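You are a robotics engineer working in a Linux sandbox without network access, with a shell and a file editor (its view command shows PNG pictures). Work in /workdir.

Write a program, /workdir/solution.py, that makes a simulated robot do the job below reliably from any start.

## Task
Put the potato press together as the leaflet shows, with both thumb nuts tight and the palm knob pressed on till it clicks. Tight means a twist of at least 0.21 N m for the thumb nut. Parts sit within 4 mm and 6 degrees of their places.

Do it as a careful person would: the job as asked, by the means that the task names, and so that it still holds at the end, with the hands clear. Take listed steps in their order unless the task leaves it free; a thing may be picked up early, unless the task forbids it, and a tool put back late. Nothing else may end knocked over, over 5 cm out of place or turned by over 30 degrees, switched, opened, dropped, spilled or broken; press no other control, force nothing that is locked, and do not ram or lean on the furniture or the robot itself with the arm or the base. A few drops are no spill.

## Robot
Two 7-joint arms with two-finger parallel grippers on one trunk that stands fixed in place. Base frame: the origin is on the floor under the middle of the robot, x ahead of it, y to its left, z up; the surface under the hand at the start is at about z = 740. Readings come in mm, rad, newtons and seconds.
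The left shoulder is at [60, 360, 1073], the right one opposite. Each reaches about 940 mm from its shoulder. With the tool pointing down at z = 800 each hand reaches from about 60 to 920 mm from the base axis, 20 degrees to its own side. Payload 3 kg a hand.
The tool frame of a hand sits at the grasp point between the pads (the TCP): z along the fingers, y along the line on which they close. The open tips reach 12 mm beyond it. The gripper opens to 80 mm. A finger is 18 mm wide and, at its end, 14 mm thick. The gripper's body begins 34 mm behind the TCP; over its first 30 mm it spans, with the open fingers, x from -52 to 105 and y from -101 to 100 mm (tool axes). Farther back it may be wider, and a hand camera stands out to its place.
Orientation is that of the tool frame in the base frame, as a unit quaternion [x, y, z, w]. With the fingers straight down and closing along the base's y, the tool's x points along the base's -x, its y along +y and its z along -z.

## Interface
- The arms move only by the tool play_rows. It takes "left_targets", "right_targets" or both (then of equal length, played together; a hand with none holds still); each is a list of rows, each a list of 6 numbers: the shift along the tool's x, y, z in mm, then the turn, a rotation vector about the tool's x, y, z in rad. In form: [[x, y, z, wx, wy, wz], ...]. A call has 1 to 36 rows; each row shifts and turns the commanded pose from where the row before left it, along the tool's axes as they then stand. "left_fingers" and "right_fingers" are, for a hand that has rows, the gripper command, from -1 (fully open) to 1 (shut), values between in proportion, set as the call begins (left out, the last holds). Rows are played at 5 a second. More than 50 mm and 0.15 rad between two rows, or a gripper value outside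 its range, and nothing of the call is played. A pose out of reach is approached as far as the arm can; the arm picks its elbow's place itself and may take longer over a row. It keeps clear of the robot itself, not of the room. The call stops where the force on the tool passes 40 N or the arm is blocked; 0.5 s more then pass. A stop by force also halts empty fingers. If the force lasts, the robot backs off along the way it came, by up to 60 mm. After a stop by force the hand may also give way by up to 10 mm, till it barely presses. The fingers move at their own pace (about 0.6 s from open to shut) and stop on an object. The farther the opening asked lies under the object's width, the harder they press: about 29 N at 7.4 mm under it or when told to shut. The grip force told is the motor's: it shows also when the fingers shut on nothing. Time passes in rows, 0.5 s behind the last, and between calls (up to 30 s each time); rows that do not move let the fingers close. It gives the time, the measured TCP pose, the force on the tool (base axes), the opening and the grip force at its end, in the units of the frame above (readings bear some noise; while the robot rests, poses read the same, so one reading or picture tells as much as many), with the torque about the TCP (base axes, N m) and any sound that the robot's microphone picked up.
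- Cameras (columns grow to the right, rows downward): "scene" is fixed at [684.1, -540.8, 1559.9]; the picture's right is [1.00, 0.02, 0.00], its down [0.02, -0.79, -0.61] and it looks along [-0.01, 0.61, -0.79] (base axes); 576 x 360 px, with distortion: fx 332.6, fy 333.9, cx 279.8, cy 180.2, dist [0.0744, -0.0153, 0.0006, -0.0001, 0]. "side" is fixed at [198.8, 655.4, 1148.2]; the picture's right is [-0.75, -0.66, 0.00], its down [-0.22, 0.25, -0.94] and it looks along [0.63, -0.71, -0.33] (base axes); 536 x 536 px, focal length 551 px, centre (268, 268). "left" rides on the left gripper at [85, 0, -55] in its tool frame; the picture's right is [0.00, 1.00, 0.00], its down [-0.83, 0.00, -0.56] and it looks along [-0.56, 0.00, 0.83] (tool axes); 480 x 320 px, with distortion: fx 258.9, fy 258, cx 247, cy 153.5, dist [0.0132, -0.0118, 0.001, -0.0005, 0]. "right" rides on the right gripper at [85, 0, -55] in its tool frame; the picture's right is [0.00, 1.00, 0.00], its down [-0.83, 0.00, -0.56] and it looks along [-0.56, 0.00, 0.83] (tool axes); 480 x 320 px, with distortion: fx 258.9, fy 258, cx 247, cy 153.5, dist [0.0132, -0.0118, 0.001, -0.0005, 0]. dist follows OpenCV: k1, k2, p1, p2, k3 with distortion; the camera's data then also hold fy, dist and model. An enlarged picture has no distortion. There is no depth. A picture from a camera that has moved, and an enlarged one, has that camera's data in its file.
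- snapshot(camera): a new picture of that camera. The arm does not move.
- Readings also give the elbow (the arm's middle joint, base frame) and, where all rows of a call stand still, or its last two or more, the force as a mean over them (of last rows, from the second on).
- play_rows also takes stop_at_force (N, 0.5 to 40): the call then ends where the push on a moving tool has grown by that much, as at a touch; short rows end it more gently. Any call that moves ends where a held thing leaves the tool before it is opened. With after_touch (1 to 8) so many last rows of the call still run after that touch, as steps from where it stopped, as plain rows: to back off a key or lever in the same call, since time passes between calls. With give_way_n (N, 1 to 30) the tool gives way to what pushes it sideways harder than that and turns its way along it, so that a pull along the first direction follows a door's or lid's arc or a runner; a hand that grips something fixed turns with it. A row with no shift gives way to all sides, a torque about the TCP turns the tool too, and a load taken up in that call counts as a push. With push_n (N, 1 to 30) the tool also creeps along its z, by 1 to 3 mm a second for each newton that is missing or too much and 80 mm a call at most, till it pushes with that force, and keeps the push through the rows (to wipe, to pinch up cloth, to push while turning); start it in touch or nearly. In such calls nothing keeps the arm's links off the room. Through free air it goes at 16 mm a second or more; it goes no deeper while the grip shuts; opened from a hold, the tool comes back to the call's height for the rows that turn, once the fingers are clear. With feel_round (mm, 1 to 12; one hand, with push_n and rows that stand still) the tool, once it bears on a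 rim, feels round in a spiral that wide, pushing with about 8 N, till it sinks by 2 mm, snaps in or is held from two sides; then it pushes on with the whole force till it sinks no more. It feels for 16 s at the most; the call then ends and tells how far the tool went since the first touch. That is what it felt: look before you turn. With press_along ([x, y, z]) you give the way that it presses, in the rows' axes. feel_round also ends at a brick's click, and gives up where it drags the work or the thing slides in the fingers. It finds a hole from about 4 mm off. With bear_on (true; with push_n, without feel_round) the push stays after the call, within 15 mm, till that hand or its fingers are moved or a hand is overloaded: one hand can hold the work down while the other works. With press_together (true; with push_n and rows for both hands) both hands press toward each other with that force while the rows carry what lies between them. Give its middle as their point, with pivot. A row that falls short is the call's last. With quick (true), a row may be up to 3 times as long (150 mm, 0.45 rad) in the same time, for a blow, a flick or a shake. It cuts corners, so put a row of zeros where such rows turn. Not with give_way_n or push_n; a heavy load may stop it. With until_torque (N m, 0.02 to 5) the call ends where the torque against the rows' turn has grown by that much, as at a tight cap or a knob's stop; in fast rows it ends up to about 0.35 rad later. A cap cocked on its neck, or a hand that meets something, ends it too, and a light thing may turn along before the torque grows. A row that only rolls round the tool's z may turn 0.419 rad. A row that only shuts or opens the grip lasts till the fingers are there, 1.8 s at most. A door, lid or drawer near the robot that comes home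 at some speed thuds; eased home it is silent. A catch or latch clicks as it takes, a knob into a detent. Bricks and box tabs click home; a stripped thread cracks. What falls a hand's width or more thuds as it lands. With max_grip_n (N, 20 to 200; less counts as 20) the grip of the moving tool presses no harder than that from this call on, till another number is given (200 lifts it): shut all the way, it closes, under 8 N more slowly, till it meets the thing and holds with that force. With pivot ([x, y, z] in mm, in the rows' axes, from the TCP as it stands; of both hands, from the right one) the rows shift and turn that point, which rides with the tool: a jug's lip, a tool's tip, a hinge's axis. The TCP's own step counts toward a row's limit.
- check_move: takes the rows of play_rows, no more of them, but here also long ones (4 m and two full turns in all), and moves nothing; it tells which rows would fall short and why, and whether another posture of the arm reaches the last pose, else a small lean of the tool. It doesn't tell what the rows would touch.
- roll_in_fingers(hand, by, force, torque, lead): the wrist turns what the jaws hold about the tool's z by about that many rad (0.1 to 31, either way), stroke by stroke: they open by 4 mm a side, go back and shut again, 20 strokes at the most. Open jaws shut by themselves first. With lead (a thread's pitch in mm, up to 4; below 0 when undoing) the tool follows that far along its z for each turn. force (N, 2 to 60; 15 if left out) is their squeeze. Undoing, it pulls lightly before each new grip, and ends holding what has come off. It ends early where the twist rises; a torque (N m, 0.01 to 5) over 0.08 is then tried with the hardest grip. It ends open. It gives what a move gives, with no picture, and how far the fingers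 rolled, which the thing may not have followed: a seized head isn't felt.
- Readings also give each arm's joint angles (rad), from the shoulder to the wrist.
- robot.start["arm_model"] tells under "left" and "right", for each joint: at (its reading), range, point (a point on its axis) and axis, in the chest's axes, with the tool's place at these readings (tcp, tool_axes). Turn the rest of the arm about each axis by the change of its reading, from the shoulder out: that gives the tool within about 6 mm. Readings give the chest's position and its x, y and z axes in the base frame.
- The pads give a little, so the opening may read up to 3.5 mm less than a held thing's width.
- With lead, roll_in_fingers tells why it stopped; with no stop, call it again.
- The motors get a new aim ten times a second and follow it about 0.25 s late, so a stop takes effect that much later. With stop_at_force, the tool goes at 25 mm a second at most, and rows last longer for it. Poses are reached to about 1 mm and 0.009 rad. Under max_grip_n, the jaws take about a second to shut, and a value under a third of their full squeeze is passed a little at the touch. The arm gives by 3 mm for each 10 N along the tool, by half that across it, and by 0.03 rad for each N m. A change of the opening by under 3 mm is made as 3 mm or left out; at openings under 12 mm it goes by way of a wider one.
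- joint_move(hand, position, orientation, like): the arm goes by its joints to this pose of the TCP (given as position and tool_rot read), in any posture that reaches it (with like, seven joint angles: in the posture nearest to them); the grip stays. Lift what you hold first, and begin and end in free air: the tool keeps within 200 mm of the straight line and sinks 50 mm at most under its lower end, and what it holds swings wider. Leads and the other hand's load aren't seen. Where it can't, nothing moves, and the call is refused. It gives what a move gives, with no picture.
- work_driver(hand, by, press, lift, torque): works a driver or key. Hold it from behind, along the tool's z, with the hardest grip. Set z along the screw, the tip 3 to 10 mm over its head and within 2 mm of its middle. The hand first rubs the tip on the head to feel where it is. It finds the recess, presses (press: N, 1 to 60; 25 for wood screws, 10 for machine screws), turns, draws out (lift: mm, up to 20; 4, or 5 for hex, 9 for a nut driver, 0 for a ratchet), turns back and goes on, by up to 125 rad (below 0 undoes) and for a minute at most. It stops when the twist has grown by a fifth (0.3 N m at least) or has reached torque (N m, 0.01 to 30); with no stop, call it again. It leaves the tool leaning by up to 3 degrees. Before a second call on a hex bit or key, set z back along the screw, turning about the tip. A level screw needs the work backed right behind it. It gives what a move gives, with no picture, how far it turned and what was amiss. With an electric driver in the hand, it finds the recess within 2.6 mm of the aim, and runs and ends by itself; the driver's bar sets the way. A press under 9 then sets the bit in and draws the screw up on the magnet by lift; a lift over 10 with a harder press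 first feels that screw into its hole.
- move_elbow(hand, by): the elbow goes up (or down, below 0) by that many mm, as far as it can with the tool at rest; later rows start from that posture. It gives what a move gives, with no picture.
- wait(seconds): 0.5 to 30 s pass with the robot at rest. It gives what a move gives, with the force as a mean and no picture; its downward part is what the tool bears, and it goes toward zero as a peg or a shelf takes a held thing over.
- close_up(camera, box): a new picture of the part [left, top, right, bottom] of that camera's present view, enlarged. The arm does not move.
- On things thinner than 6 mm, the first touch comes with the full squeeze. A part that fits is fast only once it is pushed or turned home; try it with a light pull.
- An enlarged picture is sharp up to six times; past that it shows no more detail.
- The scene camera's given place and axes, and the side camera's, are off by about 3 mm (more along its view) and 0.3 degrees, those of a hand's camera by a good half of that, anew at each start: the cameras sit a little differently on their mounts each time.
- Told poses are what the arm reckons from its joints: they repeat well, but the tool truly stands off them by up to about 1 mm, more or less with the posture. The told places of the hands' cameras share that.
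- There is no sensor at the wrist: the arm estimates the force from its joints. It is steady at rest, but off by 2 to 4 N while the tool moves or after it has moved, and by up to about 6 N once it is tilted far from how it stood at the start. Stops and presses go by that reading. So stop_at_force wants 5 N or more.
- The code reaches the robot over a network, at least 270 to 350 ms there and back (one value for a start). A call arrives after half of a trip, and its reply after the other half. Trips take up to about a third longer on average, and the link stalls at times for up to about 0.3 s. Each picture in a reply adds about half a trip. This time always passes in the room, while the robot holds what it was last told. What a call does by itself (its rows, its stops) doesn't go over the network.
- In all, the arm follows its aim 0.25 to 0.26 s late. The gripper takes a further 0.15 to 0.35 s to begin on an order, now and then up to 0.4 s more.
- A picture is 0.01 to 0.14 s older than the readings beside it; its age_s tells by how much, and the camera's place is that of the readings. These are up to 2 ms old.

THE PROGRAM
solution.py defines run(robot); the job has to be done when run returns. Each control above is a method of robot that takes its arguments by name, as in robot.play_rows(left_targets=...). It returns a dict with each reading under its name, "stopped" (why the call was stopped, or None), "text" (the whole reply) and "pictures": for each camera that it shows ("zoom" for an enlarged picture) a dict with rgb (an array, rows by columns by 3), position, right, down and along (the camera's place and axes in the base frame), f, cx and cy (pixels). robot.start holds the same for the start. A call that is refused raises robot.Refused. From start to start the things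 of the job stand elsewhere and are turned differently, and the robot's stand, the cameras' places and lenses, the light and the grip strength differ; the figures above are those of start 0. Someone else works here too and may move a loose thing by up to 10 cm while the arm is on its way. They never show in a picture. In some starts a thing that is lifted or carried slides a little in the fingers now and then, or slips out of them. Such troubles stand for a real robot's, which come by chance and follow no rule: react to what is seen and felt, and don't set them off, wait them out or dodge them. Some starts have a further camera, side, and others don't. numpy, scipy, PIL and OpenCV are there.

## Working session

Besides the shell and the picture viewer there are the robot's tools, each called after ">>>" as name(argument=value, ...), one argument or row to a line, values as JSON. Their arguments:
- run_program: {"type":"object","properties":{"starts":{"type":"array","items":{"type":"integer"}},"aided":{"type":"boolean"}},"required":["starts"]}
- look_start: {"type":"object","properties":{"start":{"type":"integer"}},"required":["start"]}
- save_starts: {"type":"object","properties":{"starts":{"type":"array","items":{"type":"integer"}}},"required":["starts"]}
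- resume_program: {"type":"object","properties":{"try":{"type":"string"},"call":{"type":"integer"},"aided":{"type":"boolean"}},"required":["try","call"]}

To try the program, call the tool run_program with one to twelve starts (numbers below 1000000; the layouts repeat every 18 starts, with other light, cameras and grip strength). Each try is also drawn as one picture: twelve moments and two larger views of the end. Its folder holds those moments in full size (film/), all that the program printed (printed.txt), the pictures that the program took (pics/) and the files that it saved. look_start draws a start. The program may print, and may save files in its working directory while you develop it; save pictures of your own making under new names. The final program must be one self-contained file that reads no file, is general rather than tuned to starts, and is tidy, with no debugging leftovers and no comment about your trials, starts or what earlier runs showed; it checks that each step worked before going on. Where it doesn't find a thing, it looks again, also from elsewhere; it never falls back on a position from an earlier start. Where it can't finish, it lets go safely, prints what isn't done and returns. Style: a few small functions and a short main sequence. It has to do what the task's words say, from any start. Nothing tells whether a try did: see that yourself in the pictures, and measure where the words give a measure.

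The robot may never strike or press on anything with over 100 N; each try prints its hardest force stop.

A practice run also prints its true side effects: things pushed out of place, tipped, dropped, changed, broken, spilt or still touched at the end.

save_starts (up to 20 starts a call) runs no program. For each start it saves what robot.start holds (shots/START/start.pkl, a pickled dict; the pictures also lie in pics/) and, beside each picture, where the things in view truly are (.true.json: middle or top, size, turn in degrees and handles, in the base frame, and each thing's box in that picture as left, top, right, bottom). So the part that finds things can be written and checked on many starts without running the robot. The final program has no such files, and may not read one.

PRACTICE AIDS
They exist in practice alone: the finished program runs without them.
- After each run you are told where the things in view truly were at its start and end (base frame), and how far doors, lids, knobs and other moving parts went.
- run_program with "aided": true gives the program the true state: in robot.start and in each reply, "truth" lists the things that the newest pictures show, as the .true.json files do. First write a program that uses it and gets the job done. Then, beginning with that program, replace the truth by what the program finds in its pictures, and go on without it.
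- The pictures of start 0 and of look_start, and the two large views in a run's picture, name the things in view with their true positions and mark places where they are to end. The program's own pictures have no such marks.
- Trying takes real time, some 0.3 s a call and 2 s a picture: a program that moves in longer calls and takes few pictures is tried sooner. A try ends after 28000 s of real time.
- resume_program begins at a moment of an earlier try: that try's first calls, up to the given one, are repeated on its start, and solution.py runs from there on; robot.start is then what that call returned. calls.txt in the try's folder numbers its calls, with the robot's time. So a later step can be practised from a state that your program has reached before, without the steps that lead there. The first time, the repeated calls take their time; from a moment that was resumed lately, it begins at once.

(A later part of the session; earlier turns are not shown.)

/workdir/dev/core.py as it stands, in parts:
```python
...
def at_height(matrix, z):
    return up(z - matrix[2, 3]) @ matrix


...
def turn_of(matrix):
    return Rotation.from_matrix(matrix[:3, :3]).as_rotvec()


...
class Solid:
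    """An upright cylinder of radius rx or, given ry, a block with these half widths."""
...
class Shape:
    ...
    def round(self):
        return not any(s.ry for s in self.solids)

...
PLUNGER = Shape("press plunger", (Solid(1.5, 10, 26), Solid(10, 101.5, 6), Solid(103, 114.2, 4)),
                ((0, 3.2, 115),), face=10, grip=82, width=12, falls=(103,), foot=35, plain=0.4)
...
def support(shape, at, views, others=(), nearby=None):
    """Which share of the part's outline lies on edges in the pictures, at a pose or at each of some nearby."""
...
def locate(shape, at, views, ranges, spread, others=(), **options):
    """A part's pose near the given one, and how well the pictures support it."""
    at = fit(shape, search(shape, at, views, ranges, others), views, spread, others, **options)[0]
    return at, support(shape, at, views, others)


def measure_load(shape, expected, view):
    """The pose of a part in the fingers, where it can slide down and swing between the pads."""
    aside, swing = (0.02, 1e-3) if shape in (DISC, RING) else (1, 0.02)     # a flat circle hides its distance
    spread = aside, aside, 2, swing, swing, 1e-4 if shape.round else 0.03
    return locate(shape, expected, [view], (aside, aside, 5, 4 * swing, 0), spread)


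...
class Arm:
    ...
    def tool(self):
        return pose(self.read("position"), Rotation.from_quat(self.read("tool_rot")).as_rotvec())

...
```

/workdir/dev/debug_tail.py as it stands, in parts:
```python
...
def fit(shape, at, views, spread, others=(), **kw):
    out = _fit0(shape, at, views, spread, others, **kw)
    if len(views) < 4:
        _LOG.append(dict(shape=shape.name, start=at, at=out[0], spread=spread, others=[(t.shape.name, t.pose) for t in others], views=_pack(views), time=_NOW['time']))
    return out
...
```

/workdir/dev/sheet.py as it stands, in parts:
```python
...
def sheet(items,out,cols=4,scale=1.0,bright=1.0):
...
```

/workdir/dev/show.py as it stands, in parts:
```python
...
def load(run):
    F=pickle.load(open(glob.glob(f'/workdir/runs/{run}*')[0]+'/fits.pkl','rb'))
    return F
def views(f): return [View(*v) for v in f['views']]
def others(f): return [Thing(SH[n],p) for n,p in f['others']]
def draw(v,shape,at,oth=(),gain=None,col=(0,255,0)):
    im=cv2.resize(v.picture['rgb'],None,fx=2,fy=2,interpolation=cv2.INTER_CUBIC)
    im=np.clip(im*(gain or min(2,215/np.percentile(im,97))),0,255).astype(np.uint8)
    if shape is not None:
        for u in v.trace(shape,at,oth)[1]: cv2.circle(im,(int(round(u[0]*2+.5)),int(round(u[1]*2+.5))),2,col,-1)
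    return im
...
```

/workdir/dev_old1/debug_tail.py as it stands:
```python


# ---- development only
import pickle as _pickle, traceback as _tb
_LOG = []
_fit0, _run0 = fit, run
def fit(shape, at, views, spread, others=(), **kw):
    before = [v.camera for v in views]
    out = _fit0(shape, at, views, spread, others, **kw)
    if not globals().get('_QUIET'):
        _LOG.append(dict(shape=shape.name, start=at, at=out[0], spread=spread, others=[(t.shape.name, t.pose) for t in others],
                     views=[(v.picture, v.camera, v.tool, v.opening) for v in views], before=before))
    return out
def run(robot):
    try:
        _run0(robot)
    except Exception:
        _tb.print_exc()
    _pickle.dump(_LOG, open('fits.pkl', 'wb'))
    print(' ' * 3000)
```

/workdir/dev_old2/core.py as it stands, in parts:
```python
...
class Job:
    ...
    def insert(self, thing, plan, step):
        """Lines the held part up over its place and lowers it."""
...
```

```bash
cd /workdir && sed -n 341,700p dev/p4_job.py
```

```text
        arm.in_vain.pop()

    def study_grip(self, plan):
        """Measures how the part sits in the fingers while it still stands level."""
        shape, grip = self.thing.shape, inv(plan.arm.tool) @ plan.start
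        grip[1, 3] -= apply(grip, (0, 0, shape.height / 2))[1]
        plan.hold = inv(grip)
        view = self.show_load(plan)
        at, score = locate(shape, view.tool @ grip, [view], (2, 2, 0, 0, 0), (2, 2, 0.2, 1e-4, 1e-4, 0.02))
        plan.hold = inv(at) @ view.tool
        plan.bias = inv(measure_load(shape, at, view)[0]) @ at
        print('   grip', plan.arm.opening, plan.arm.read('finger_force'), (inv(view.tool @ grip) @ at)[:3, 3].round(2), score.round(2), 'bias', plan.bias[:3, 3].round(1), np.degrees(turn_of(plan.bias)).round(1))  # dbg
        if score < 0.25:
            raise Setback(f"the {shape.name} is badly gripped")

    def show_load(self, plan):
        thing = self.thing
        thing.pose = plan.arm.tool @ inv(plan.hold)
        if not plan.arm.holds(span(thing.shape, plan.hold)):
            raise Setback(f"the {thing.shape.name} is not in the hand")
        return plan.arm.look(np.r_[thing.points - 3, thing.points + 3])

    def look_at_load(self, plan):
        """Checks that the part is in the hand, and measures how it has moved there since it was gripped."""
        thing, view = self.thing, self.show_load(plan)
        expected = view.tool @ inv(plan.hold)
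        at, score = measure_load(thing.shape, expected, view)
        thing.pose = at @ plan.bias
        moved = inv(expected) @ thing.pose  # dbg
        print('   held', moved[:3, 3].round(2), np.degrees(turn_of(moved)).round(1), score.round(2), plan.arm.opening, _true(self, thing))  # dbg
        if score < 0.25:
            raise Setback(f"the {thing.shape.name} has shifted in the hand")
        plan.hold = inv(thing.pose) @ view.tool

    def carry(self, plan, goal):
        arm, shape, points = plan.arm, self.thing.shape, self.obstacles(self.thing)
        tree, body = cKDTree(points), apply(inv(plan.hold), skin(shape.solids))

        def room(tool):
            load = apply(tool, body)
            nearest = tree.query(load, distance_upper_bound=20)[0].min()
            return min(clearance(tool, arm.opening, points), nearest, load[:, 2].min() - TABLE - 10)

        self.load = plan
        _inject(self, plan, goal, room)  # dbg
        if slope(arm.aim) < 120:
            arm.swing(pose((540, 160 * arm.sign, HIGH)) @ DOWN)
        arm.carry(goal, room, ceiling(plan.hold))

    def put_down(self, plan, at):
        self.carry(plan, up(20) @ at @ plan.hold)
        plan.arm.move(up(-3) @ at @ plan.hold, stop_at_force=6)
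        plan.arm.fingers(gap(self.thing.shape, plan.hold))
        self.thing.pose, self.load = at, None
        plan.arm.rise()

    def drag(self):
        """Draws the part into the open with the shut finger tips on it; from behind, they topple a bar on edge."""
        thing, body, points = self.thing, self.thing.points, self.obstacles(self.thing)
        middle = apply(thing.pose, (0, 0, thing.shape.height / 2))[:2]
        aside = norm(body[:, :2] - middle, axis=1)
        top = np.r_[middle, body[aside < aside.min() + 8, 2].max()]
        backs = (0.45, 0) if on_side(thing.pose) and not thing.shape.round else (0,)
        for back, way, tilt in product(backs, ways_out(thing, points), (0, 16, 32, 48)):
            swept = np.concatenate([points - share * way for share in (0, 0.5, 1)])
            plan = make_plan(self.arms, SPOT, pressing_holds(tilt), pose(top - back * way), None, swept)
            if plan.arm:
                arm, tool = plan.arm, plan.start @ plan.hold
                print('   drag', arm.side, top.round(), way.round(), back, heading(tool).round(), slope(tool).round(), round(plan.cost, 1))  # dbg
                self.take_turn(arm)
                arm.approach(up(15) @ tool, 0)
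                arm.move(up(-min(5 if back else 30, tip_height(tool, 0) - 5)) @ tool, stop_at_force=6)
                start = up(-2.5 if arm.tool[2, 3] > tool[2, 3] - 6 else 2) @ arm.tool
                arm.move(start, pose(way) @ start, stop_at_force=25)
                print('   dragged', (arm.tool - tool)[:3, 3].round(1), arm.read('wrist_force'), _extra(arm.reply))  # dbg
                return arm.rise()

    def shift(self, suits, *keep_out):
        """Moves the part, resting as it does, to a free spot that suits."""
        thing, shape, points = self.thing, self.thing.shape, self.obstacles(self.thing)
        spots = free_spots(shape, landing(shape, thing.pose), np.concatenate([points, *keep_out]))
        plans = (make_plan(self.arms, shape, any_holds(shape, thing.pose), thing.pose, spot, points)
                 for spot in spots if suits(spot))
        plan = next((plan for plan in plans if plan.arm), Plan(np.inf))
        if not plan.arm:
            self.drag()
        self.pick(plan)
        self.put_down(plan, plan.goal)

    def bring_out(self, suits):
        """Shifts the part, and before it those other parts that are in the hand's way."""
        thing, holds = self.thing, any_holds(self.thing.shape, self.thing.pose)
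        movable = sorted((t for t in self.loose if t is not thing and t.shape not in (LEAFLET, REST, DISC)),
                         key=lambda t: norm(t.pose[:2, 3] - thing.pose[:2, 3]))
        for count in range(len(movable) + 1):
            plan = make_plan(self.arms, thing.shape, holds, thing.pose, None, self.obstacles(thing, *movable[:count]))
            if plan.arm:
                tool = plan.start @ plan.hold
                for self.thing in movable[:count]:
                    if clearance(tool, gap(thing.shape, plan.hold), with_shadow(self.thing.points)) < 4:
                        print('   aside', self.thing.shape.name)  # dbg
                        self.shift(lambda _: True, apply(tool, skin(hand_solids(80))))
                break
        self.thing = thing
        self.shift(suits)

    def foot_plan(self, at):
        shape = self.thing.shape
        starts = [at, end_over_end(shape, at)] if shape in (SLEEVE, TUBE) else [at]
        return min((make_plan(self.arms, shape, foot_holds(shape, at), start, None, self.obstacles(self.thing))
                    for start in starts), key=lambda plan: plan.cost)

    def hand_over(self, plan):
        """Passes the part from the hand at its foot to the other one; returns that hand's plan."""
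        shape, giver, taker = self.thing.shape, plan.arm, self.arms[plan.arm.sign < 0]
        hold = hold_by_top(shape, shape.grip_turns[0] + (180 if on_side(plan.start) else 10 + 90 * giver.sign))
        self.load = plan
        giver.go(at_height(giver.aim, ceiling(plan.hold)))
        meeting = pose((580, 0, HIGH)) @ spin(-90 * giver.sign) @ lean(90) @ spin(-shape.grip_turns[0])
        giver.swing(meeting @ plan.hold)
        self.look_at_load(plan)
        tool = self.thing.pose @ hold
        taker.swing(tool @ up(shape.grip - shape.height - 40))
        taker.move(tool @ up(shape.grip - shape.height - 10), opening=gap(shape, hold), rest=2)
        if taker.move(tool, stop_at_force=8):
            taker.fingers(0)
        print('   taken', taker.opening, taker.read('wrist_force'), giver.read('wrist_force'), _true(self, self.thing))  # dbg
        if taker.holds(shape.width):
            self.load = Plan(0, taker, hold)
        empty = taker if self.load is plan else giver
        empty.fingers(gap(shape, hold))
        empty.go(empty.aim @ up(-70))
        empty.park()
        if empty is taker:
            raise Setback(f"the {taker.side} hand did not get the {shape.name}")
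        return self.load

    def turn_over(self):
        """Rights the tipped part: one hand lifts it by its foot, the other takes its top and stands it up."""
        thing, shape = self.thing, self.thing.shape
        if not self.foot_plan(thing.pose).arm:
            self.bring_out(lambda at: self.foot_plan(at).arm)
        plan, points = self.foot_plan(thing.pose), self.obstacles(thing)
        self.pick(plan)
        plan = self.hand_over(plan)
        places = (best_spin(plan.arm, shape, spot, plan.hold, points)[1] for spot in free_spots(shape, up(0), points))
        plan.start = next((at for at in places if at is not None), None)
        if plan.start is None:
            raise Setback(f"there is no room for the {shape.name}")
        self.put_down(plan, plan.start)
        self.loose.remove(thing)
        if not self.examine(shape, thing.pose) or slope(self.loose[-1].pose) > 45:
            raise Setback(f"the {shape.name} did not stay upright")
        self.thing = self.loose[-1]

    def tool_for(self, plan, step, height):
        """The tool's pose with the held part over its place, the foot at this height."""
        turn = heading(plan.goal) - heading(self.base.pose)
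        return self.place(step, height) @ spin(turn if step.shape.round else 180 * round(turn / 180)) @ plan.hold

    def vantage(self, plan, over):
        """A pose near the given one from which the camera sees the posts past a long part in the hand."""
        arm, tops = plan.arm, apply(self.base.pose, skin(POST_TOPS))

        def merit(tool):
            others = [*self.fitted, Thing(self.thing.shape, tool @ inv(plan.hold))]
            seen = View(arm.wide, tool @ arm.mount, tool, arm.opening).shows(tops, others).mean()
            return seen - norm(tool - over) / 400 - arm.strain(tool) / 20

        return max((pose((x, y, 0)) @ over for x, y in product(range(0, -61, -20), range(-60, 61, 20))), key=merit)

    def line_up(self, plan, step):
        """Brings the held part to just over its place, by pictures of both."""
        height = max(step.entry + 25, 190 - plan.hold[2, 3])
        over = self.tool_for(plan, step, height)
        self.carry(plan, over if step.shape.round else self.vantage(plan, over))
        self.look_at_load(plan)
        self.look_at_base(plan.arm, step)
        plan.arm.go(self.tool_for(plan, step, height))
        plan.arm.hover(self.tool_for(plan, step, step.entry + 4))

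    def lower(self, plan, step, feel):
        """Lowers the part into its place; tells whether it went in. A tight fit that has begun counts as in."""
        arm, deep = plan.arm, self.tool_for(plan, step, step.let_go + 3)[2, 3]
        goal = self.tool_for(plan, step, step.let_go - (30 if step.push else 1.5))
        for force in (28, 34) if step.push else (8, 14):
            if arm.tool[2, 3] > goal[2, 3]:
                arm.move(goal, stop_at_force=force)
            print('   down', apply(inv(self.base.pose), (arm.tool @ inv(plan.hold))[:3, 3]).round(1), arm.read('wrist_force'), _extra(arm.reply))  # dbg
            if arm.reply.get("heard") if step.shape is KNOB else arm.tool[2, 3] < deep:
                break
        else:
            if step.push:
                deep = max(deep, self.tool_for(plan, step, step.entry - 12)[2, 3])
            if feel and arm.tool[2, 3] > deep:
                arm.press(15, feel_round=4)
                print('   feel', apply(inv(self.base.pose), (arm.tool @ inv(plan.hold))[:3, 3]).round(1), arm.read('wrist_force'), _extra(arm.reply))  # dbg
        self.clicked |= step.shape is KNOB and bool(arm.reply.get("heard"))
        return self.clicked or arm.tool[2, 3] < deep

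    def wrench(self, plan, seat, back):
        """Turns the nut on by one stroke with the hardest grip; tells whether the twist was that of a tight nut."""
        arm = plan.arm
        arm.roll(arm.sign * arm.read("joint angles")[6] - back, opening=gap(NUT, plan.hold))
        arm.go(pose(seat - arm.aim[:3, 3]) @ arm.aim)
        arm.fingers(0)
        if not arm.holds(NUT.width):
            raise Setback("the thumb nut is not in the hand")
        tight = arm.roll(1.2, 0.1, until_torque=TIGHT)
        print('   wrench', arm.read('ft_torque')[2], arm.opening, arm.read('finger_force'), _extra(arm.reply))  # dbg
        if tight:
            arm.roll(0.65, 0.1)     # the stop springs back a little
        return tight

    def tighten(self, plan, step):
        """Screws the nut down until three strokes in a row find it tight, as the twist reads unsteadily."""
        arm, seat = plan.arm, self.tool_for(plan, step, step.seat)[:3, 3]
        for _ in range(7):
            arm.reply = self.robot.roll_in_fingers(hand=arm.side, by=25, force=15, torque=TIGHT, lead=1.25)
            print('   roll', (arm.tool[:3, 3] - seat).round(1), arm.read('ft_torque'), arm.opening, _extra(arm.reply))  # dbg
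            down = arm.reply["stopped"] or arm.tool[2, 3] < seat[2] + 1
            if down and all(self.wrench(plan, seat, back) for back in (0.9, 1.05, 1.2)):
                return
        raise Setback("the thumb nut does not get tight")

    def mount(self, plan, step):
        """Takes the part and puts it on; one that is on already is only pressed or turned home."""
        self.pick(plan)
        for attempt in range(3):
            if attempt or self.thing.seat is None:
                self.line_up(plan, step)
            if self.lower(plan, step, attempt > 0):
                break
        else:
            raise Setback(f"the {step.shape.name} does not go on")
        self.thing.pose, self.load = self.place(step, step.seat), None
        if step.shape is NUT:
            self.tighten(plan, step)
        plan.arm.fingers(min(80, step.shape.width + 10))
        print('   let go', _extra(plan.arm.reply))  # dbg
        plan.arm.rise()

    def choose(self, step):
        """Decides which part to work on, and how; first come those that are half on or tipped."""
        options = []
        for self.thing in [t for t in self.loose if t.shape is step.shape]:
            if self.thing.seat is not None:
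                return make_plan(self.arms, step.shape, top_holds(step.shape, *step.leans), self.thing.pose, None,
                                 self.obstacles(self.thing))
            if slope(self.thing.pose) > 45:
                self.turn_over()
            options.append((self.plan(self.thing.pose, step), self.thing))
        if not options:
            raise Setback(f"the {step.shape.name} is not to be seen")
        plan, self.thing = min(options, key=lambda option: option[0].cost)
        if not plan.arm or propped(step.shape, self.thing.pose):
            self.bring_out(lambda at: self.plan(at, step).arm)
            plan = self.plan(self.thing.pose, step)
        return plan

    def fit_part(self, step):
        plan, thing = self.choose(step), self.thing
        if thing.seat is None or thing.seat[2, 3] > step.seat + 2.5 or step.push or step.shape is NUT:
            self.mount(plan, step)
        if step.shape is KNOB and not self.clicked:
            raise Setback("the palm knob has not clicked")
        if not self.seated(thing, step, plan.arm):
            raise Setback(f"the {step.shape.name} is not in its place")
        thing.seat = pose((step.x, 0, step.seat))
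        self.loose.remove(thing)
        self.fitted.append(thing)
        self.thing = None

    def let_go(self):
        """Puts back a part that still hangs in a hand, opens both hands and lifts them clear."""
        plan, troubles = self.load, (Setback, self.robot.Refused)
        held = plan and plan.arm.holds(span(self.thing.shape, plan.hold))
        if plan:
            self.thing.pose = plan.arm.tool @ inv(plan.hold)
        if held and plan.start is not None:
            with suppress(*troubles):
                self.put_down(plan, plan.start)
        for arm in self.arms:
            with suppress(*troubles):
                if held and self.load and arm is plan.arm:
                    arm.move(at_height(arm.aim, TABLE), stop_at_force=6)
                arm.aim = arm.tool
                arm.fingers(arm.opening + 14)
                arm.rise()
        self.load = None

    def look_again(self, step, turn):
        """Forgets the part that gave trouble, and finds it anew, along with any that it has knocked."""
        lost = self.thing or Thing(step.shape, pose((700, 0, TABLE)))
        self.loose = [t for t in self.loose if t is not lost]
        views = self.survey(turn)
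        if lost.shape is step.shape and norm((lost.pose - self.place(step, 0))[:2, 3]) < 50:
            self.look_on_base(step)
        for shape in self.missing():
            if shape is not LEAFLET:
                self.look_for(shape, views, lost.pose[:3, 3])

    def do(self, step):
        """Fits the step's part, with new looks and tries after setbacks; tells whether it is on."""
        for attempt, turn in enumerate((0, *(0, 35, -35) * 3)):
            try:
                if attempt:
                    self.look_again(step, turn)
                elif not self.base:
                    self.survey(turn)
                self.fit_part(step)
                return True
            except (Setback, self.robot.Refused) as trouble:
                print(trouble)
                _trouble(self)  # dbg
                self.let_go()
        return False


def run(robot):
    job = Job(robot)
    _resume(job)  # dbg
    for step in STEPS:
        if STEPS.index(step) < len(job.fitted): continue  # dbg
        _mark(job, step)  # dbg
        if not job.do(step):
            break
    with suppress(Setback, robot.Refused):
        job.take_turn(None)
    left = [step.shape.name for step in STEPS[len(job.fitted):]]
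    print(f"Not fitted: {', '.join(left)}." if left else "The potato press is put together.")
```

```bash
cd /workdir && cat dev/t_plunger.py; cat dev/debug_tail.py; ls runs | tail -30; cat shots/0/pics/*side*.true.json 2>/dev/null | python3 -c "import sys,json; d=json.load(sys.stdin); [print(x) for x in (d if isinstance(d,list) else d.get('things',d)) if 'plunger' in str(x)]"
```

```text
_l0, _cnt = Job.lower, []
def _l(self, plan, step, feel):
    if step.shape is PLUNGER and not _cnt:
        _cnt.append(1)
        plan.arm.move(self.tool_for(plan, step, 85), stop_at_force=28)
        return True
    return _l0(self, plan, step, feel)
Job.lower = _l
_s0 = Bench.seated
def _s(self, thing, step, arm):
    ok = _s0(self, thing, step, arm)
    if step.shape is PLUNGER and ok and len(_cnt) < 4:
        _cnt.append(1); print('   FORCED'); return False
    return ok
Bench.seated = _s
_UNTIL = 7


# ---- development only
import pickle as _pickle, traceback as _tb, base64 as _b64
_LOG, _KEPT, _STATES, _NOW = [], [], [], {'time': 0, 'truth': None, 'calls': 0}
_Q = []
_fit0, _run0 = fit, run
_SH = {s.name: s for s in list(globals().values()) if isinstance(s, Shape)}
def _pack(views): return [(v.picture, v.camera, v.tool, v.opening) for v in views]
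def fit(shape, at, views, spread, others=(), **kw):
    out = _fit0(shape, at, views, spread, others, **kw)
    if len(views) < 4:
        _LOG.append(dict(shape=shape.name, start=at, at=out[0], spread=spread, others=[(t.shape.name, t.pose) for t in others], views=_pack(views), time=_NOW['time']))
    return out
def _keep(tag, views): _KEPT.append((tag, _NOW['time'], _pack(views), _NOW['truth']))
def _extra(reply):
    return {k: (v[:70] if isinstance(v, str) else v) for k, v in reply.items() if v and k not in ('text', 'truth', 'pictures') and not k.startswith(('chest', 'left_', 'right_', 'left j', 'right j', 'stopped in'))}
def _true(job, thing):
    ts = [t for t in _NOW['truth'] or () if t['name'] == thing.shape.name]
    if not ts: return f"#{len(_LOG) - 1}"
    mid = thing.points.mean(0)
    t = min(ts, key=lambda t: norm(mid - t['centre']))
    return f"#{len(_LOG) - 1} true {(np.array(t['centre'][:2]) - thing.pose[:2, 3]).round().tolist()} z {t['foot_top_z'][0] - thing.pose[2, 3]:.0f} tilt {t['tilt']}"
def _trouble(job):
    print('   !! at', _NOW, ) if 0 else print('   !! at', _NOW['time'], 'call', _NOW['calls'], [(a.side, a.tool[:3, 3].round().tolist(), a.opening, _extra(a.reply)) for a in job.arms])
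    job.robot.wait(seconds=1)
    job.robot.snapshot(camera='scene')
    known = job.others(job.thing)
    print('   !! truth', [(t['name'].split()[-1], t['centre'], t['tilt']) for t in _NOW['truth'] or () if t['name'] in _SH and 'leaflet' not in t['name'] and not (t['tilt'] > 177 and t['name'] in ('spacer sleeve', 'hopper tube')) and
          (t['tilt'] > 3 or not any(k.shape.name == t['name'] and norm(k.pose[:2, 3] - t['centre'][:2]) < 5 for k in known))])
def _mark(job, step):
    if len(job.fitted) >= globals().get('_UNTIL', 99): raise SystemError('enough')
    print(step.shape.name, step.x, 'time', _NOW['time'], 'call', _NOW['calls'])
    if job.base:
        _STATES.append(dict(calls=_NOW['calls'], base=job.base.pose, fitted=[(t.shape.name, t.pose, t.seat) for t in job.fitted], loose=[(t.shape.name, t.pose) for t in job.loose],
                            arms=[(a.lens, a.aim, a.mount, {**a.wide, 'rgb': a.wide['rgb'].shape}) for a in job.arms]))
def _resume(job):
    if globals().get('_STATE'):
        s = _pickle.loads(_b64.b64decode(_STATE))
        _NOW['calls'] = s['calls']
        job.base = Thing(BASE, s['base'])
        job.fitted = [Thing(_SH[n], p, q) for n, p, q in s['fitted']]
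        job.loose = [Thing(_SH[n], p) for n, p in s['loose']]
        for a, (lens, aim, mount, wide) in zip(job.arms, s['arms']):
            a.lens, a.aim, a.mount, a.wide, a.calibrated = lens, aim, mount, {**wide, 'rgb': np.zeros(wide['rgb'], np.uint8)}, True
        job.backdrop = [View(job.arms[0].wide, np.eye(4), np.eye(4), 80)]
_DROPS, _RNG = {}, []
def _inject(job, plan, goal, room):
    """Development only: lets the part fall part-way along a carry."""
    name = job.thing.shape.name
    if not _RNG: _RNG.append(np.random.default_rng(int(abs(sum(job.robot.start['left_position'])) * 10) + _DROPS.get('seed', 0)))
    key = ('done', len(job.fitted))
    if key in _NOW or slope(plan.arm.aim) < 120 or plan.arm.aim[2, 3] > TABLE + 130: return
    _NOW[key] = True
    if _RNG[0].random() < _DROPS.get(name.split()[-1], _DROPS.get('all', 0)):
        _NOW['drop'] = int(_RNG[0].integers(*_DROPS.get('rows', (2, 11))))
_follow0 = Arm.follow
def _follow(self, way, rest=1, **o):
    k = _NOW.pop('drop', None)
    if k is None: return _follow0(self, way, rest, **o)
    k = max(1, min(k, len(way) - 3))
    tilt = _RNG[0].uniform(-7, 7, 2)
    skew = pose(turn=np.radians((*tilt, 0)) * 0.7)
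    if not _follow0(self, way[:k], 0) or not _follow0(self, [way[k - 1] @ skew], 0): return False
    print('   INJECTED drop at row', k, self.tool[:3, 3].round())
    _follow0(self, [w @ skew for w in way[k:k + 3]], 1, opening=min(80, self.opening + 10))
    self.reply['stopped'] = 'injected'
    return False
Arm.follow = _follow
class _Spy:
    def __init__(self, robot):
        self._r = robot
        if globals().get('_STATE'):
            arms = _pickle.loads(_b64.b64decode(_STATE))['arms']
            self.start = {**robot.start, 'pictures': {'right': arms[0][3], 'left': arms[1][3]}}
    def __getattr__(self, name):
        f = getattr(self._r, name)
        if name in ('start', 'Refused'): return f
        def call(**kw):
            r = f(**kw)
            _NOW['calls'] += 1
            if "left_joint angles" in r: _Q.append((name, _NOW["calls"], r["time"], r["left_position"], r["right_position"], r["left_joint angles"], r["right_joint angles"]))
            _NOW['time'] = r.get('time', _NOW['time'])
            if r.get('pictures') and 'truth' in r: _NOW['truth'] = r['truth']
            if r.get('heard'): print('   HEARD', r['heard'], 'time', _NOW['time'], 'call', _NOW['calls'])
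            return r
        return call
def run(robot):
    try:
        _run0(_Spy(robot))
    except Exception:
        _tb.print_exc()
    _pickle.dump(_LOG, open('fits.pkl', 'wb')); _pickle.dump(_KEPT, open('kept.pkl', 'wb')); _pickle.dump(_STATES, open('states.pkl', 'wb'))
    _pickle.dump(_Q, open("q.pkl", "wb"))
    print(' ' * 3000)
027_start75
027_start76
027_start77
027_start78
028_start69
029_start71
030_start71
031_start79
031_start80
031_start81
031_start82
031_start83
031_start84
031_start85
031_start86
031_start87
031_start94
032_start112
032_start88
032_start89
032_start90
032_start91
032_start92
032_start93
032_start95
032_start96
032_start97
033_start112
034_start94
035_start94
{'name': 'press plunger', 'centre': [558.0, 280.0, 797.0], 'size': [52.0, 52.0, 115.0], 'yaw': -27.0, 'tilt': 0, 'foot_top_z': [740.0, 855.0], 'box': [226, 367, 273, 473]}
```

View /workdir/pics/a.png

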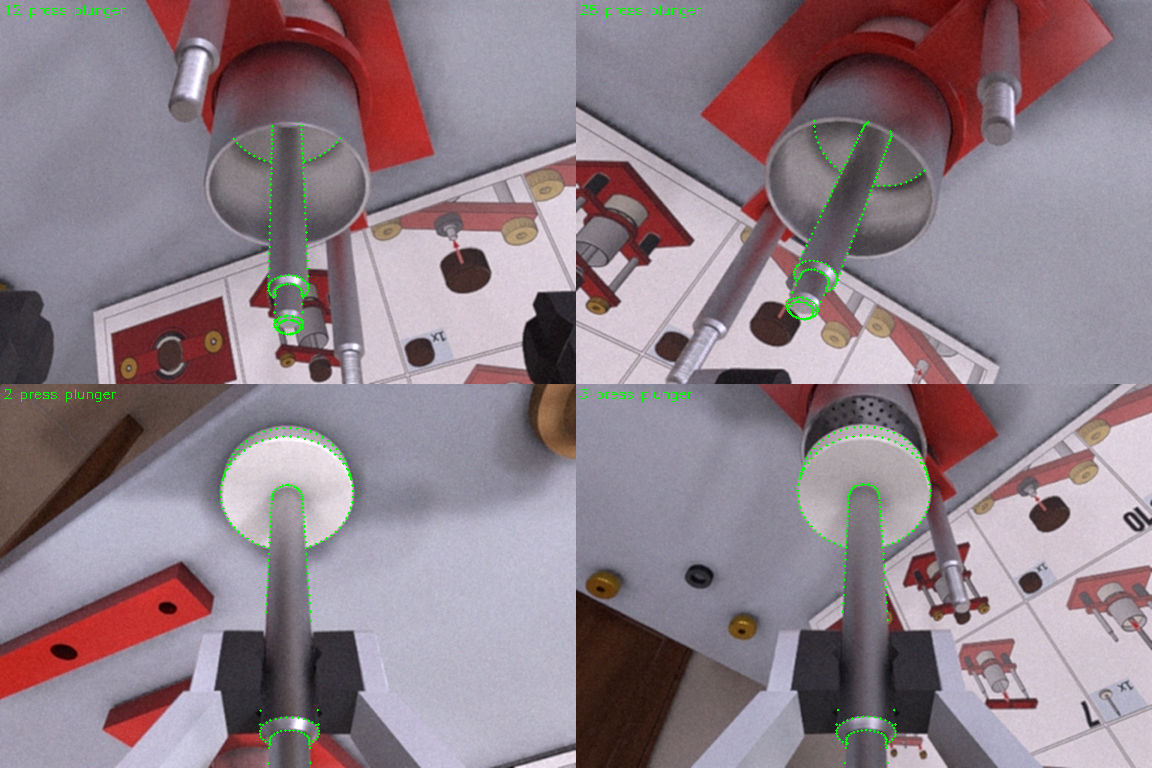

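```bash
cd /workdir && cat dev/show.py; cat > dev/pl_fit.py <<'E'
import sys,pickle,glob
sys.path.insert(0,'/workdir/dev')
from core import *
import core
S={s.name:s for s in vars(core).values() if isinstance(s,Shape)}
data=[]
for d in sorted(glob.glob('/workdir/runs/031_*')):
    L=pickle.load(open(d+'/fits.pkl','rb'))
    es=[(i,e) for i,e in enumerate(L) if e['shape']=='press plunger']
    print(d,[(i,len(e['views']),np.round(e['at'][2,3],1),e['spread'][2]) for i,e in es])
    data.append(es)
pickle.dump(data,open('/tmp/pl.pkl','wb'))
E
python3 dev/pl_fit.py
```

```text
import sys,pickle,glob; sys.path.insert(0,'/workdir/dev')
import core; from core import *; from sheet import sheet
SH={s.name:s for s in vars(core).values() if isinstance(s,Shape)}
def load(run):
    F=pickle.load(open(glob.glob(f'/workdir/runs/{run}*')[0]+'/fits.pkl','rb'))
    return F
def views(f): return [View(*v) for v in f['views']]
def others(f): return [Thing(SH[n],p) for n,p in f['others']]
def draw(v,shape,at,oth=(),gain=None,col=(0,255,0)):
    im=cv2.resize(v.picture['rgb'],None,fx=2,fy=2,interpolation=cv2.INTER_CUBIC)
    im=np.clip(im*(gain or min(2,215/np.percentile(im,97))),0,255).astype(np.uint8)
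    if shape is not None:
        for u in v.trace(shape,at,oth)[1]: cv2.circle(im,(int(round(u[0]*2+.5)),int(round(u[1]*2+.5))),2,col,-1)
    return im
if __name__=='__main__':
    F=load(sys.argv[1])
    if len(sys.argv)==2: print(' '.join(f"{i}:{f['shape'].split()[-1]}" for i,f in enumerate(F)))
    else:
        out=[]
        for a in sys.argv[2:]:
            i,_,j=a.partition('.'); f=F[int(i)]; v=views(f)[int(j or -1)]
            out.append((a+' '+f['shape'],draw(v,SH[f['shape']],f['at'],others(f))))
        sheet(out,'/workdir/pics/a.png',4 if len(out)>6 else 3 if len(out)>4 else 2,1 if len(out)>6 else 1.2)
/workdir/runs/031_start79 [(38, 1, np.float64(740.0), 0.01), (39, 1, np.float64(740.0), 0.2), (40, 1, np.float64(743.0), 2), (41, 1, np.float64(891.3), 2), (43, 1, np.float64(805.4), 3)]
/workdir/runs/031_start80 [(38, 1, np.float64(740.0), 0.01), (39, 1, np.float64(740.0), 0.2), (40, 1, np.float64(742.4), 2), (41, 1, np.float64(890.4), 2), (43, 1, np.float64(801.7), 3)]
/workdir/runs/031_start81 [(44, 1, np.float64(740.0), 0.01), (45, 1, np.float64(740.0), 0.2), (46, 1, np.float64(742.5), 2), (47, 1, np.float64(890.3), 2), (49, 1, np.float64(805.3), 3)]Traceback (most recent call last):
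  File "/workdir/dev/pl_fit.py", line 8, in <module>
    L=pickle.load(open(d+'/fits.pkl','rb'))
                  ~~~~^^^^^^^^^^^^^^^^^^^^
FileNotFoundError: [Errno 2] No such file or directory: '/workdir/runs/031_start82/fits.pkl'
```

```bash
cd /workdir && cat > dev/pl_fit.py <<'E'
import sys,pickle,glob,os
sys.path.insert(0,'/workdir/dev')
from show import *
data=[]
for d in sorted(glob.glob('/workdir/runs/031_*')+glob.glob('/workdir/runs/027_*')):
    if not os.path.exists(d+'/fits.pkl'): continue
    try: L=pickle.load(open(d+'/fits.pkl','rb'))
    except Exception: continue
    es=[(i,e) for i,e in enumerate(L) if e['shape']=='press plunger']
    print(d[-11:],[(i,len(e['views']),float(np.round(e['at'][2,3],1)),e['spread'][2]) for i,e in es])
    data.append([e for _,e in es])
pickle.dump(data,open('/tmp/pl.pkl','wb'))
out=[]
for es in data[:2]:
    for e in es[:2]:
        out.append(('',draw(views(e)[0],None,None)))
sheet(out,'/workdir/pics/a.png',2,1.4)
E
python3 dev/pl_fit.py
```

```text
027_start69 [(41, 1, 740.0, 0.01), (42, 1, 739.9, 0.2), (43, 1, 743.0, 2), (44, 1, 891.5, 2), (46, 1, 811.4, 3), (47, 2, 803.9, 3)]
027_start70 [(38, 1, 740.0, 0.01), (39, 1, 739.8, 0.2), (40, 1, 742.9, 2), (41, 1, 890.6, 2), (43, 1, 804.6, 3)]
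027_start73 [(38, 1, 740.0, 0.01), (39, 1, 740.7, 0.2), (40, 1, 742.9, 2), (41, 1, 890.1, 2), (43, 1, 802.3, 3)]
027_start75 [(41, 1, 740.0, 0.01), (42, 1, 740.2, 0.2), (43, 1, 742.6, 2), (44, 1, 890.1, 2), (46, 1, 802.7, 3)]
027_start78 [(38, 1, 740.0, 0.01), (39, 1, 739.5, 0.2), (40, 1, 741.3, 2), (41, 1, 888.9, 2), (43, 1, 803.3, 3)]
031_start79 [(38, 1, 740.0, 0.01), (39, 1, 740.0, 0.2), (40, 1, 743.0, 2), (41, 1, 891.3, 2), (43, 1, 805.4, 3)]
031_start80 [(38, 1, 740.0, 0.01), (39, 1, 740.0, 0.2), (40, 1, 742.4, 2), (41, 1, 890.4, 2), (43, 1, 801.7, 3)]
031_start81 [(44, 1, 740.0, 0.01), (45, 1, 740.0, 0.2), (46, 1, 742.5, 2), (47, 1, 890.3, 2), (49, 1, 805.3, 3)]
031_start84 [(39, 1, 740.0, 0.01), (40, 1, 740.1, 0.2), (41, 1, 743.6, 2), (42, 1, 889.8, 2), (44, 1, 804.8, 3)]
031_start94 [(38, 1, 740.0, 0.01), (39, 1, 740.0, 0.2), (40, 1, 742.7, 2), (41, 1, 890.4, 2), (43, 1, 805.1, 3)]
```

View /workdir/pics/a.png

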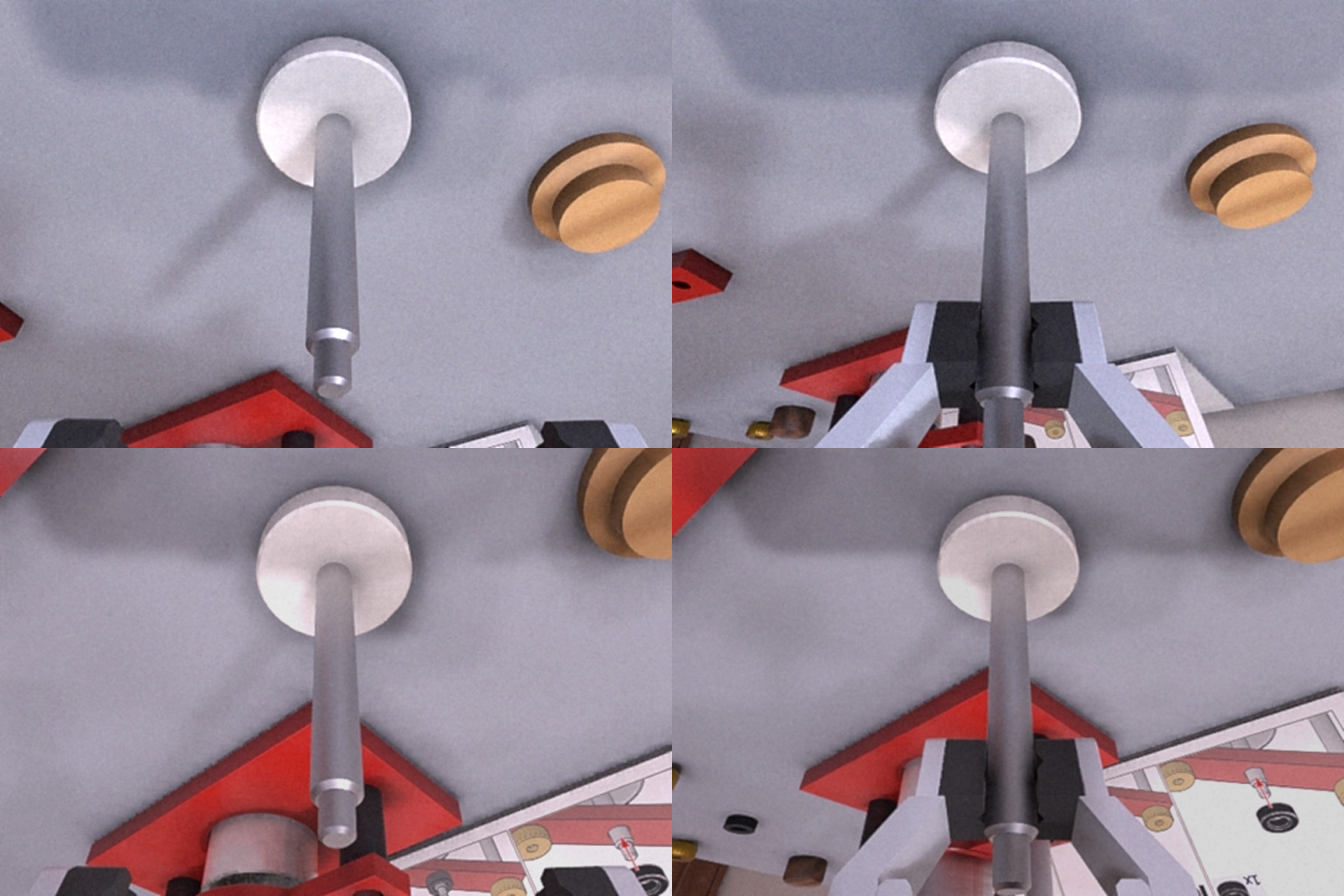

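```bash
cd /workdir && cat > dev/pl_fit2.py <<'E'
import sys,pickle
sys.path.insert(0,'/workdir/dev')
from show import *
from dataclasses import replace
data=pickle.load(open('/tmp/pl.pkl','rb'))
V=[[(views(e),others(e),e['at']) for e in es] for es in data]
def make(p):
    return replace(PLUNGER,solids=(Solid(p[0],p[1],p[2]),Solid(p[3],p[4],6),Solid(p[5],p[6],4)),rims=((0,p[7],p[8]),))
def score(p):
    s=make(p); t=[]
    for es in V:
        for v,o,at in es[:2]:
            at=at_height(at,740)
            at=fit(s,at,v,(2,2,0.01,0.003,0.003,1e-4),o,reaches=(3,2,1.5))[0]
            t.append(support(s,at,v,o))
    return np.mean(t)
p=np.array([1.5,10,26,10,101.5,103,114.2,3.2,115.]); best=score(p); print(best)
for rnd in range(2):
  for i in (4,6,8,7,5,0,1,2,3):
    res=[]
    for d in ((-2,-1.5,-1,-.5,.5,1,1.5,2,3) if rnd==0 else (-.5,-.25,.25,.5)):
        if i in(2,7): d*=0.4
        q=p.copy(); q[i]+=d; res.append((score(q),d))
    print(i,[(d,round(s,3)) for s,d in res],flush=True)
    s,d=max(res)
    if s>best: best=s; p[i]+=d
  print(p,best)
E
time python3 dev/pl_fit2.py
```

```text
0.6165168492701204
4 [(-2, np.float64(0.606)), (-1.5, np.float64(0.606)), (-1, np.float64(0.61)), (-0.5, np.float64(0.614)), (0.5, np.float64(0.62)), (1, np.float64(0.629)), (1.5, np.float64(0.651)), (2, np.float64(0.682)), (3, np.float64(0.64))]
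6 [(-2, np.float64(0.65)), (-1.5, np.float64(0.656)), (-1, np.float64(0.667)), (-0.5, np.float64(0.68)), (0.5, np.float64(0.668)), (1, np.float64(0.665)), (1.5, np.float64(0.666)), (2, np.float64(0.666)), (3, np.float64(0.66))]
8 [(-2, np.float64(0.669)), (-1.5, np.float64(0.674)), (-1, np.float64(0.672)), (-0.5, np.float64(0.672)), (0.5, np.float64(0.68)), (1, np.float64(0.674)), (1.5, np.float64(0.669)), (2, np.float64(0.669)), (3, np.float64(0.67))]
7 [(-0.8, np.float64(0.683)), (-0.6000000000000001, np.float64(0.684)), (-0.4, np.float64(0.684)), (-0.2, np.float64(0.685)), (0.2, np.float64(0.677)), (0.4, np.float64(0.672)), (0.6000000000000001, np.float64(0.668)), (0.8, np.float64(0.664)), (1.2000000000000002, np.float64(0.661))]
5 [(-2, np.float64(0.69)), (-1.5, np.float64(0.691)), (-1, np.float64(0.679)), (-0.5, np.float64(0.683)), (0.5, np.float64(0.658)), (1, np.float64(0.669)), (1.5, np.float64(0.674)), (2, np.float64(0.676)), (3, np.float64(0.654))]
0 [(-2, np.float64(0.719)), (-1.5, np.float64(0.714)), (-1, np.float64(0.709)), (-0.5, np.float64(0.701)), (0.5, np.float64(0.679)), (1, np.float64(0.666)), (1.5, np.float64(0.657)), (2, np.float64(0.655)), (3, np.float64(0.654))]
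1 [(-2, np.float64(0.639)), (-1.5, np.float64(0.663)), (-1, np.float64(0.685)), (-0.5, np.float64(0.701)), (0.5, np.float64(0.748)), (1, np.float64(0.765)), (1.5, np.float64(0.786)), (2, np.float64(0.787)), (3, np.float64(0.777))]
2 [(-0.8, np.float64(0.645)), (-0.6000000000000001, np.float64(0.694)), (-0.4, np.float64(0.731)), (-0.2, np.float64(0.762)), (0.2, np.float64(0.799)), (0.4, np.float64(0.794)), (0.6000000000000001, np.float64(0.78)), (0.8, np.float64(0.761)), (1.2000000000000002, np.float64(0.689))]
3 [(-2, np.float64(0.798)), (-1.5, np.float64(0.797)), (-1, np.float64(0.797)), (-0.5, np.float64(0.798)), (0.5, np.float64(0.8)), (1, np.float64(0.799)), (1.5, np.float64(0.797)), (2, np.float64(0.8)), (3, np.float64(0.801))]
[ -0.5  12.   26.2  13.  103.5 101.5 114.2   3.  115. ] 0.8013184923473708
4 [(-0.5, np.float64(0.781)), (-0.25, np.float64(0.788)), (0.25, np.float64(0.788)), (0.5, np.float64(0.769))]
6 [(-0.5, np.float64(0.799)), (-0.25, np.float64(0.802)), (0.25, np.float64(0.794)), (0.5, np.float64(0.784))]
8 [(-0.5, np.float64(0.791)), (-0.25, np.float64(0.798)), (0.25, np.float64(0.803)), (0.5, np.float64(0.8))]
7 [(-0.2, np.float64(0.804)), (-0.1, np.float64(0.803)), (0.1, np.float64(0.801)), (0.2, np.float64(0.8))]
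5 [(-0.5, np.float64(0.803)), (-0.25, np.float64(0.803)), (0.25, np.float64(0.789)), (0.5, np.float64(0.791))]
0 [(-0.5, np.float64(0.785)), (-0.25, np.float64(0.794)), (0.25, np.float64(0.813)), (0.5, np.float64(0.819))]
1 [(-0.5, np.float64(0.818)), (-0.25, np.float64(0.82)), (0.25, np.float64(0.816)), (0.5, np.float64(0.809))]
2 [(-0.2, np.float64(0.808)), (-0.1, np.float64(0.815)), (0.1, np.float64(0.822)), (0.2, np.float64(0.82))]
3 [(-0.5, np.float64(0.824)), (-0.25, np.float64(0.823)), (0.25, np.float64(0.82)), (0.5, np.float64(0.819))]
[  0.    11.75  26.3   12.5  103.5  101.5  113.95   2.8  115.25] 0.8235126485646956
real	0m48.302s
user	0m47.729s
sys	0m0.263s
```

```bash
cd /workdir && cat > dev/pl_fit3.py <<'E'
import sys,pickle
sys.path.insert(0,'/workdir/dev')
from show import *
from dataclasses import replace
data=pickle.load(open('/tmp/pl.pkl','rb'))
new=replace(PLUNGER,solids=(Solid(0,11.8,26.2),Solid(12,103.6,6),Solid(102,114,4)),rims=((0,2.9,115.1),),face=11.8)
for es in data:
    row=[]
    for s in (PLUNGER,new):
        v=views(es[1]); at=locate(s,at_height(es[1]['start'],740),v,(2,2,0,0,0),(2,2,.2,1e-4,1e-4,.02))[0]
        m,sc=measure_load(s,at,v[0]); b=inv(m)@at
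        e=es[4]; st=at_height(e['start'],803)
        a,s2=locate(s,st,views(e),(1.5,1.5,8,0,0),(1,1,3,.03,.03,.01),others(e))
        # in hand over the press
        v3=views(es[3])[0]; ex=v3.tool@inv(v[0].tool)@at; m3,s3=measure_load(s,ex,v3); mv=inv(ex)@m3@b
        row.append(f"bias {b[:3,3].round(1)} {np.degrees(turn_of(b))[1]:.1f} {sc:.2f} mv {mv[:3,3].round(1)} seat {a[2,3]-803:.1f} {s2:.2f}")
    print(' | '.join(row))
E
python3 dev/pl_fit3.py
```

```text
bias [ 0.3 -0.4 -3. ] 0.9 0.81 mv [-0.  -0.1 -0.1] seat 8.4 0.41 | bias [ 0.3 -0.3 -0.5] 0.6 0.85 mv [-1.2 -0.2  1.7] seat 1.1 0.56
bias [-0.   0.  -2.7] 0.8 0.78 mv [ 0.2 -0.1 -0. ] seat 1.5 0.53 | bias [ 0.2  0.  -0.3] 0.6 0.81 mv [ 0. -0.  0.] seat -0.1 0.63
bias [ 0.4  0.3 -3.1] 0.8 0.68 mv [ 0.1  0.3 -0.2] seat -0.7 0.49 | bias [ 0.8  0.4 -1.2] 0.3 0.71 mv [-0.6  0.3  0.6] seat -0.9 0.63
bias [ 0.2  0.4 -2.6] 0.7 0.70 mv [ 0.1  0.3 -0.2] seat -0.4 0.55 | bias [ 0.1  0.2 -0.2] 0.7 0.76 mv [ 0.1  0.3 -0.1] seat -0.5 0.68
bias [ 0.1 -0.2 -2.3] 0.5 0.76 mv [ 0.1 -0.2 -0.1] seat 1.2 0.53 | bias [-0.1 -0.2 -0.1] 0.6 0.81 mv [ 0.1 -0.1 -0.1] seat 0.1 0.63
bias [ 0.2 -0.  -2.9] 0.7 0.81 mv [ 0.1  0.  -0.1] seat 2.4 0.58 | bias [ 0.2 -0.  -0.5] 0.7 0.84 mv [-0.  0. -0.] seat 0.7 0.62
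bias [-0.2  0.2 -2.4] 0.8 0.78 mv [0.1 0.1 0. ] seat -2.9 0.49 | bias [-0.   0.2 -0. ] 0.6 0.86 mv [-0.2  0.1  0.2] seat -1.3 0.65
bias [ 4.  -0.2 -3.2] -1.4 0.72 mv [-0.  -0.  -0.1] seat 0.7 0.49 | bias [-0.1 -0.  -0.2] 0.7 0.85 mv [-0.  -0.  -0.1] seat 0.5 0.60
bias [ 0.8  0.1 -3.4] 0.3 0.73 mv [ 1.1  0.1 -1.1] seat 1.8 0.51 | bias [ 0.3  0.1 -0.3] 0.6 0.82 mv [ 0.3  0.2 -0.2] seat 0.4 0.58
bias [ 0.2  0.3 -2.6] 0.6 0.79 mv [0.1 0.2 0. ] seat 2.1 0.50 | bias [ 0.1  0.2 -0.2] 0.7 0.82 mv [-1.1  0.1  1.8] seat 0.5 0.56
```

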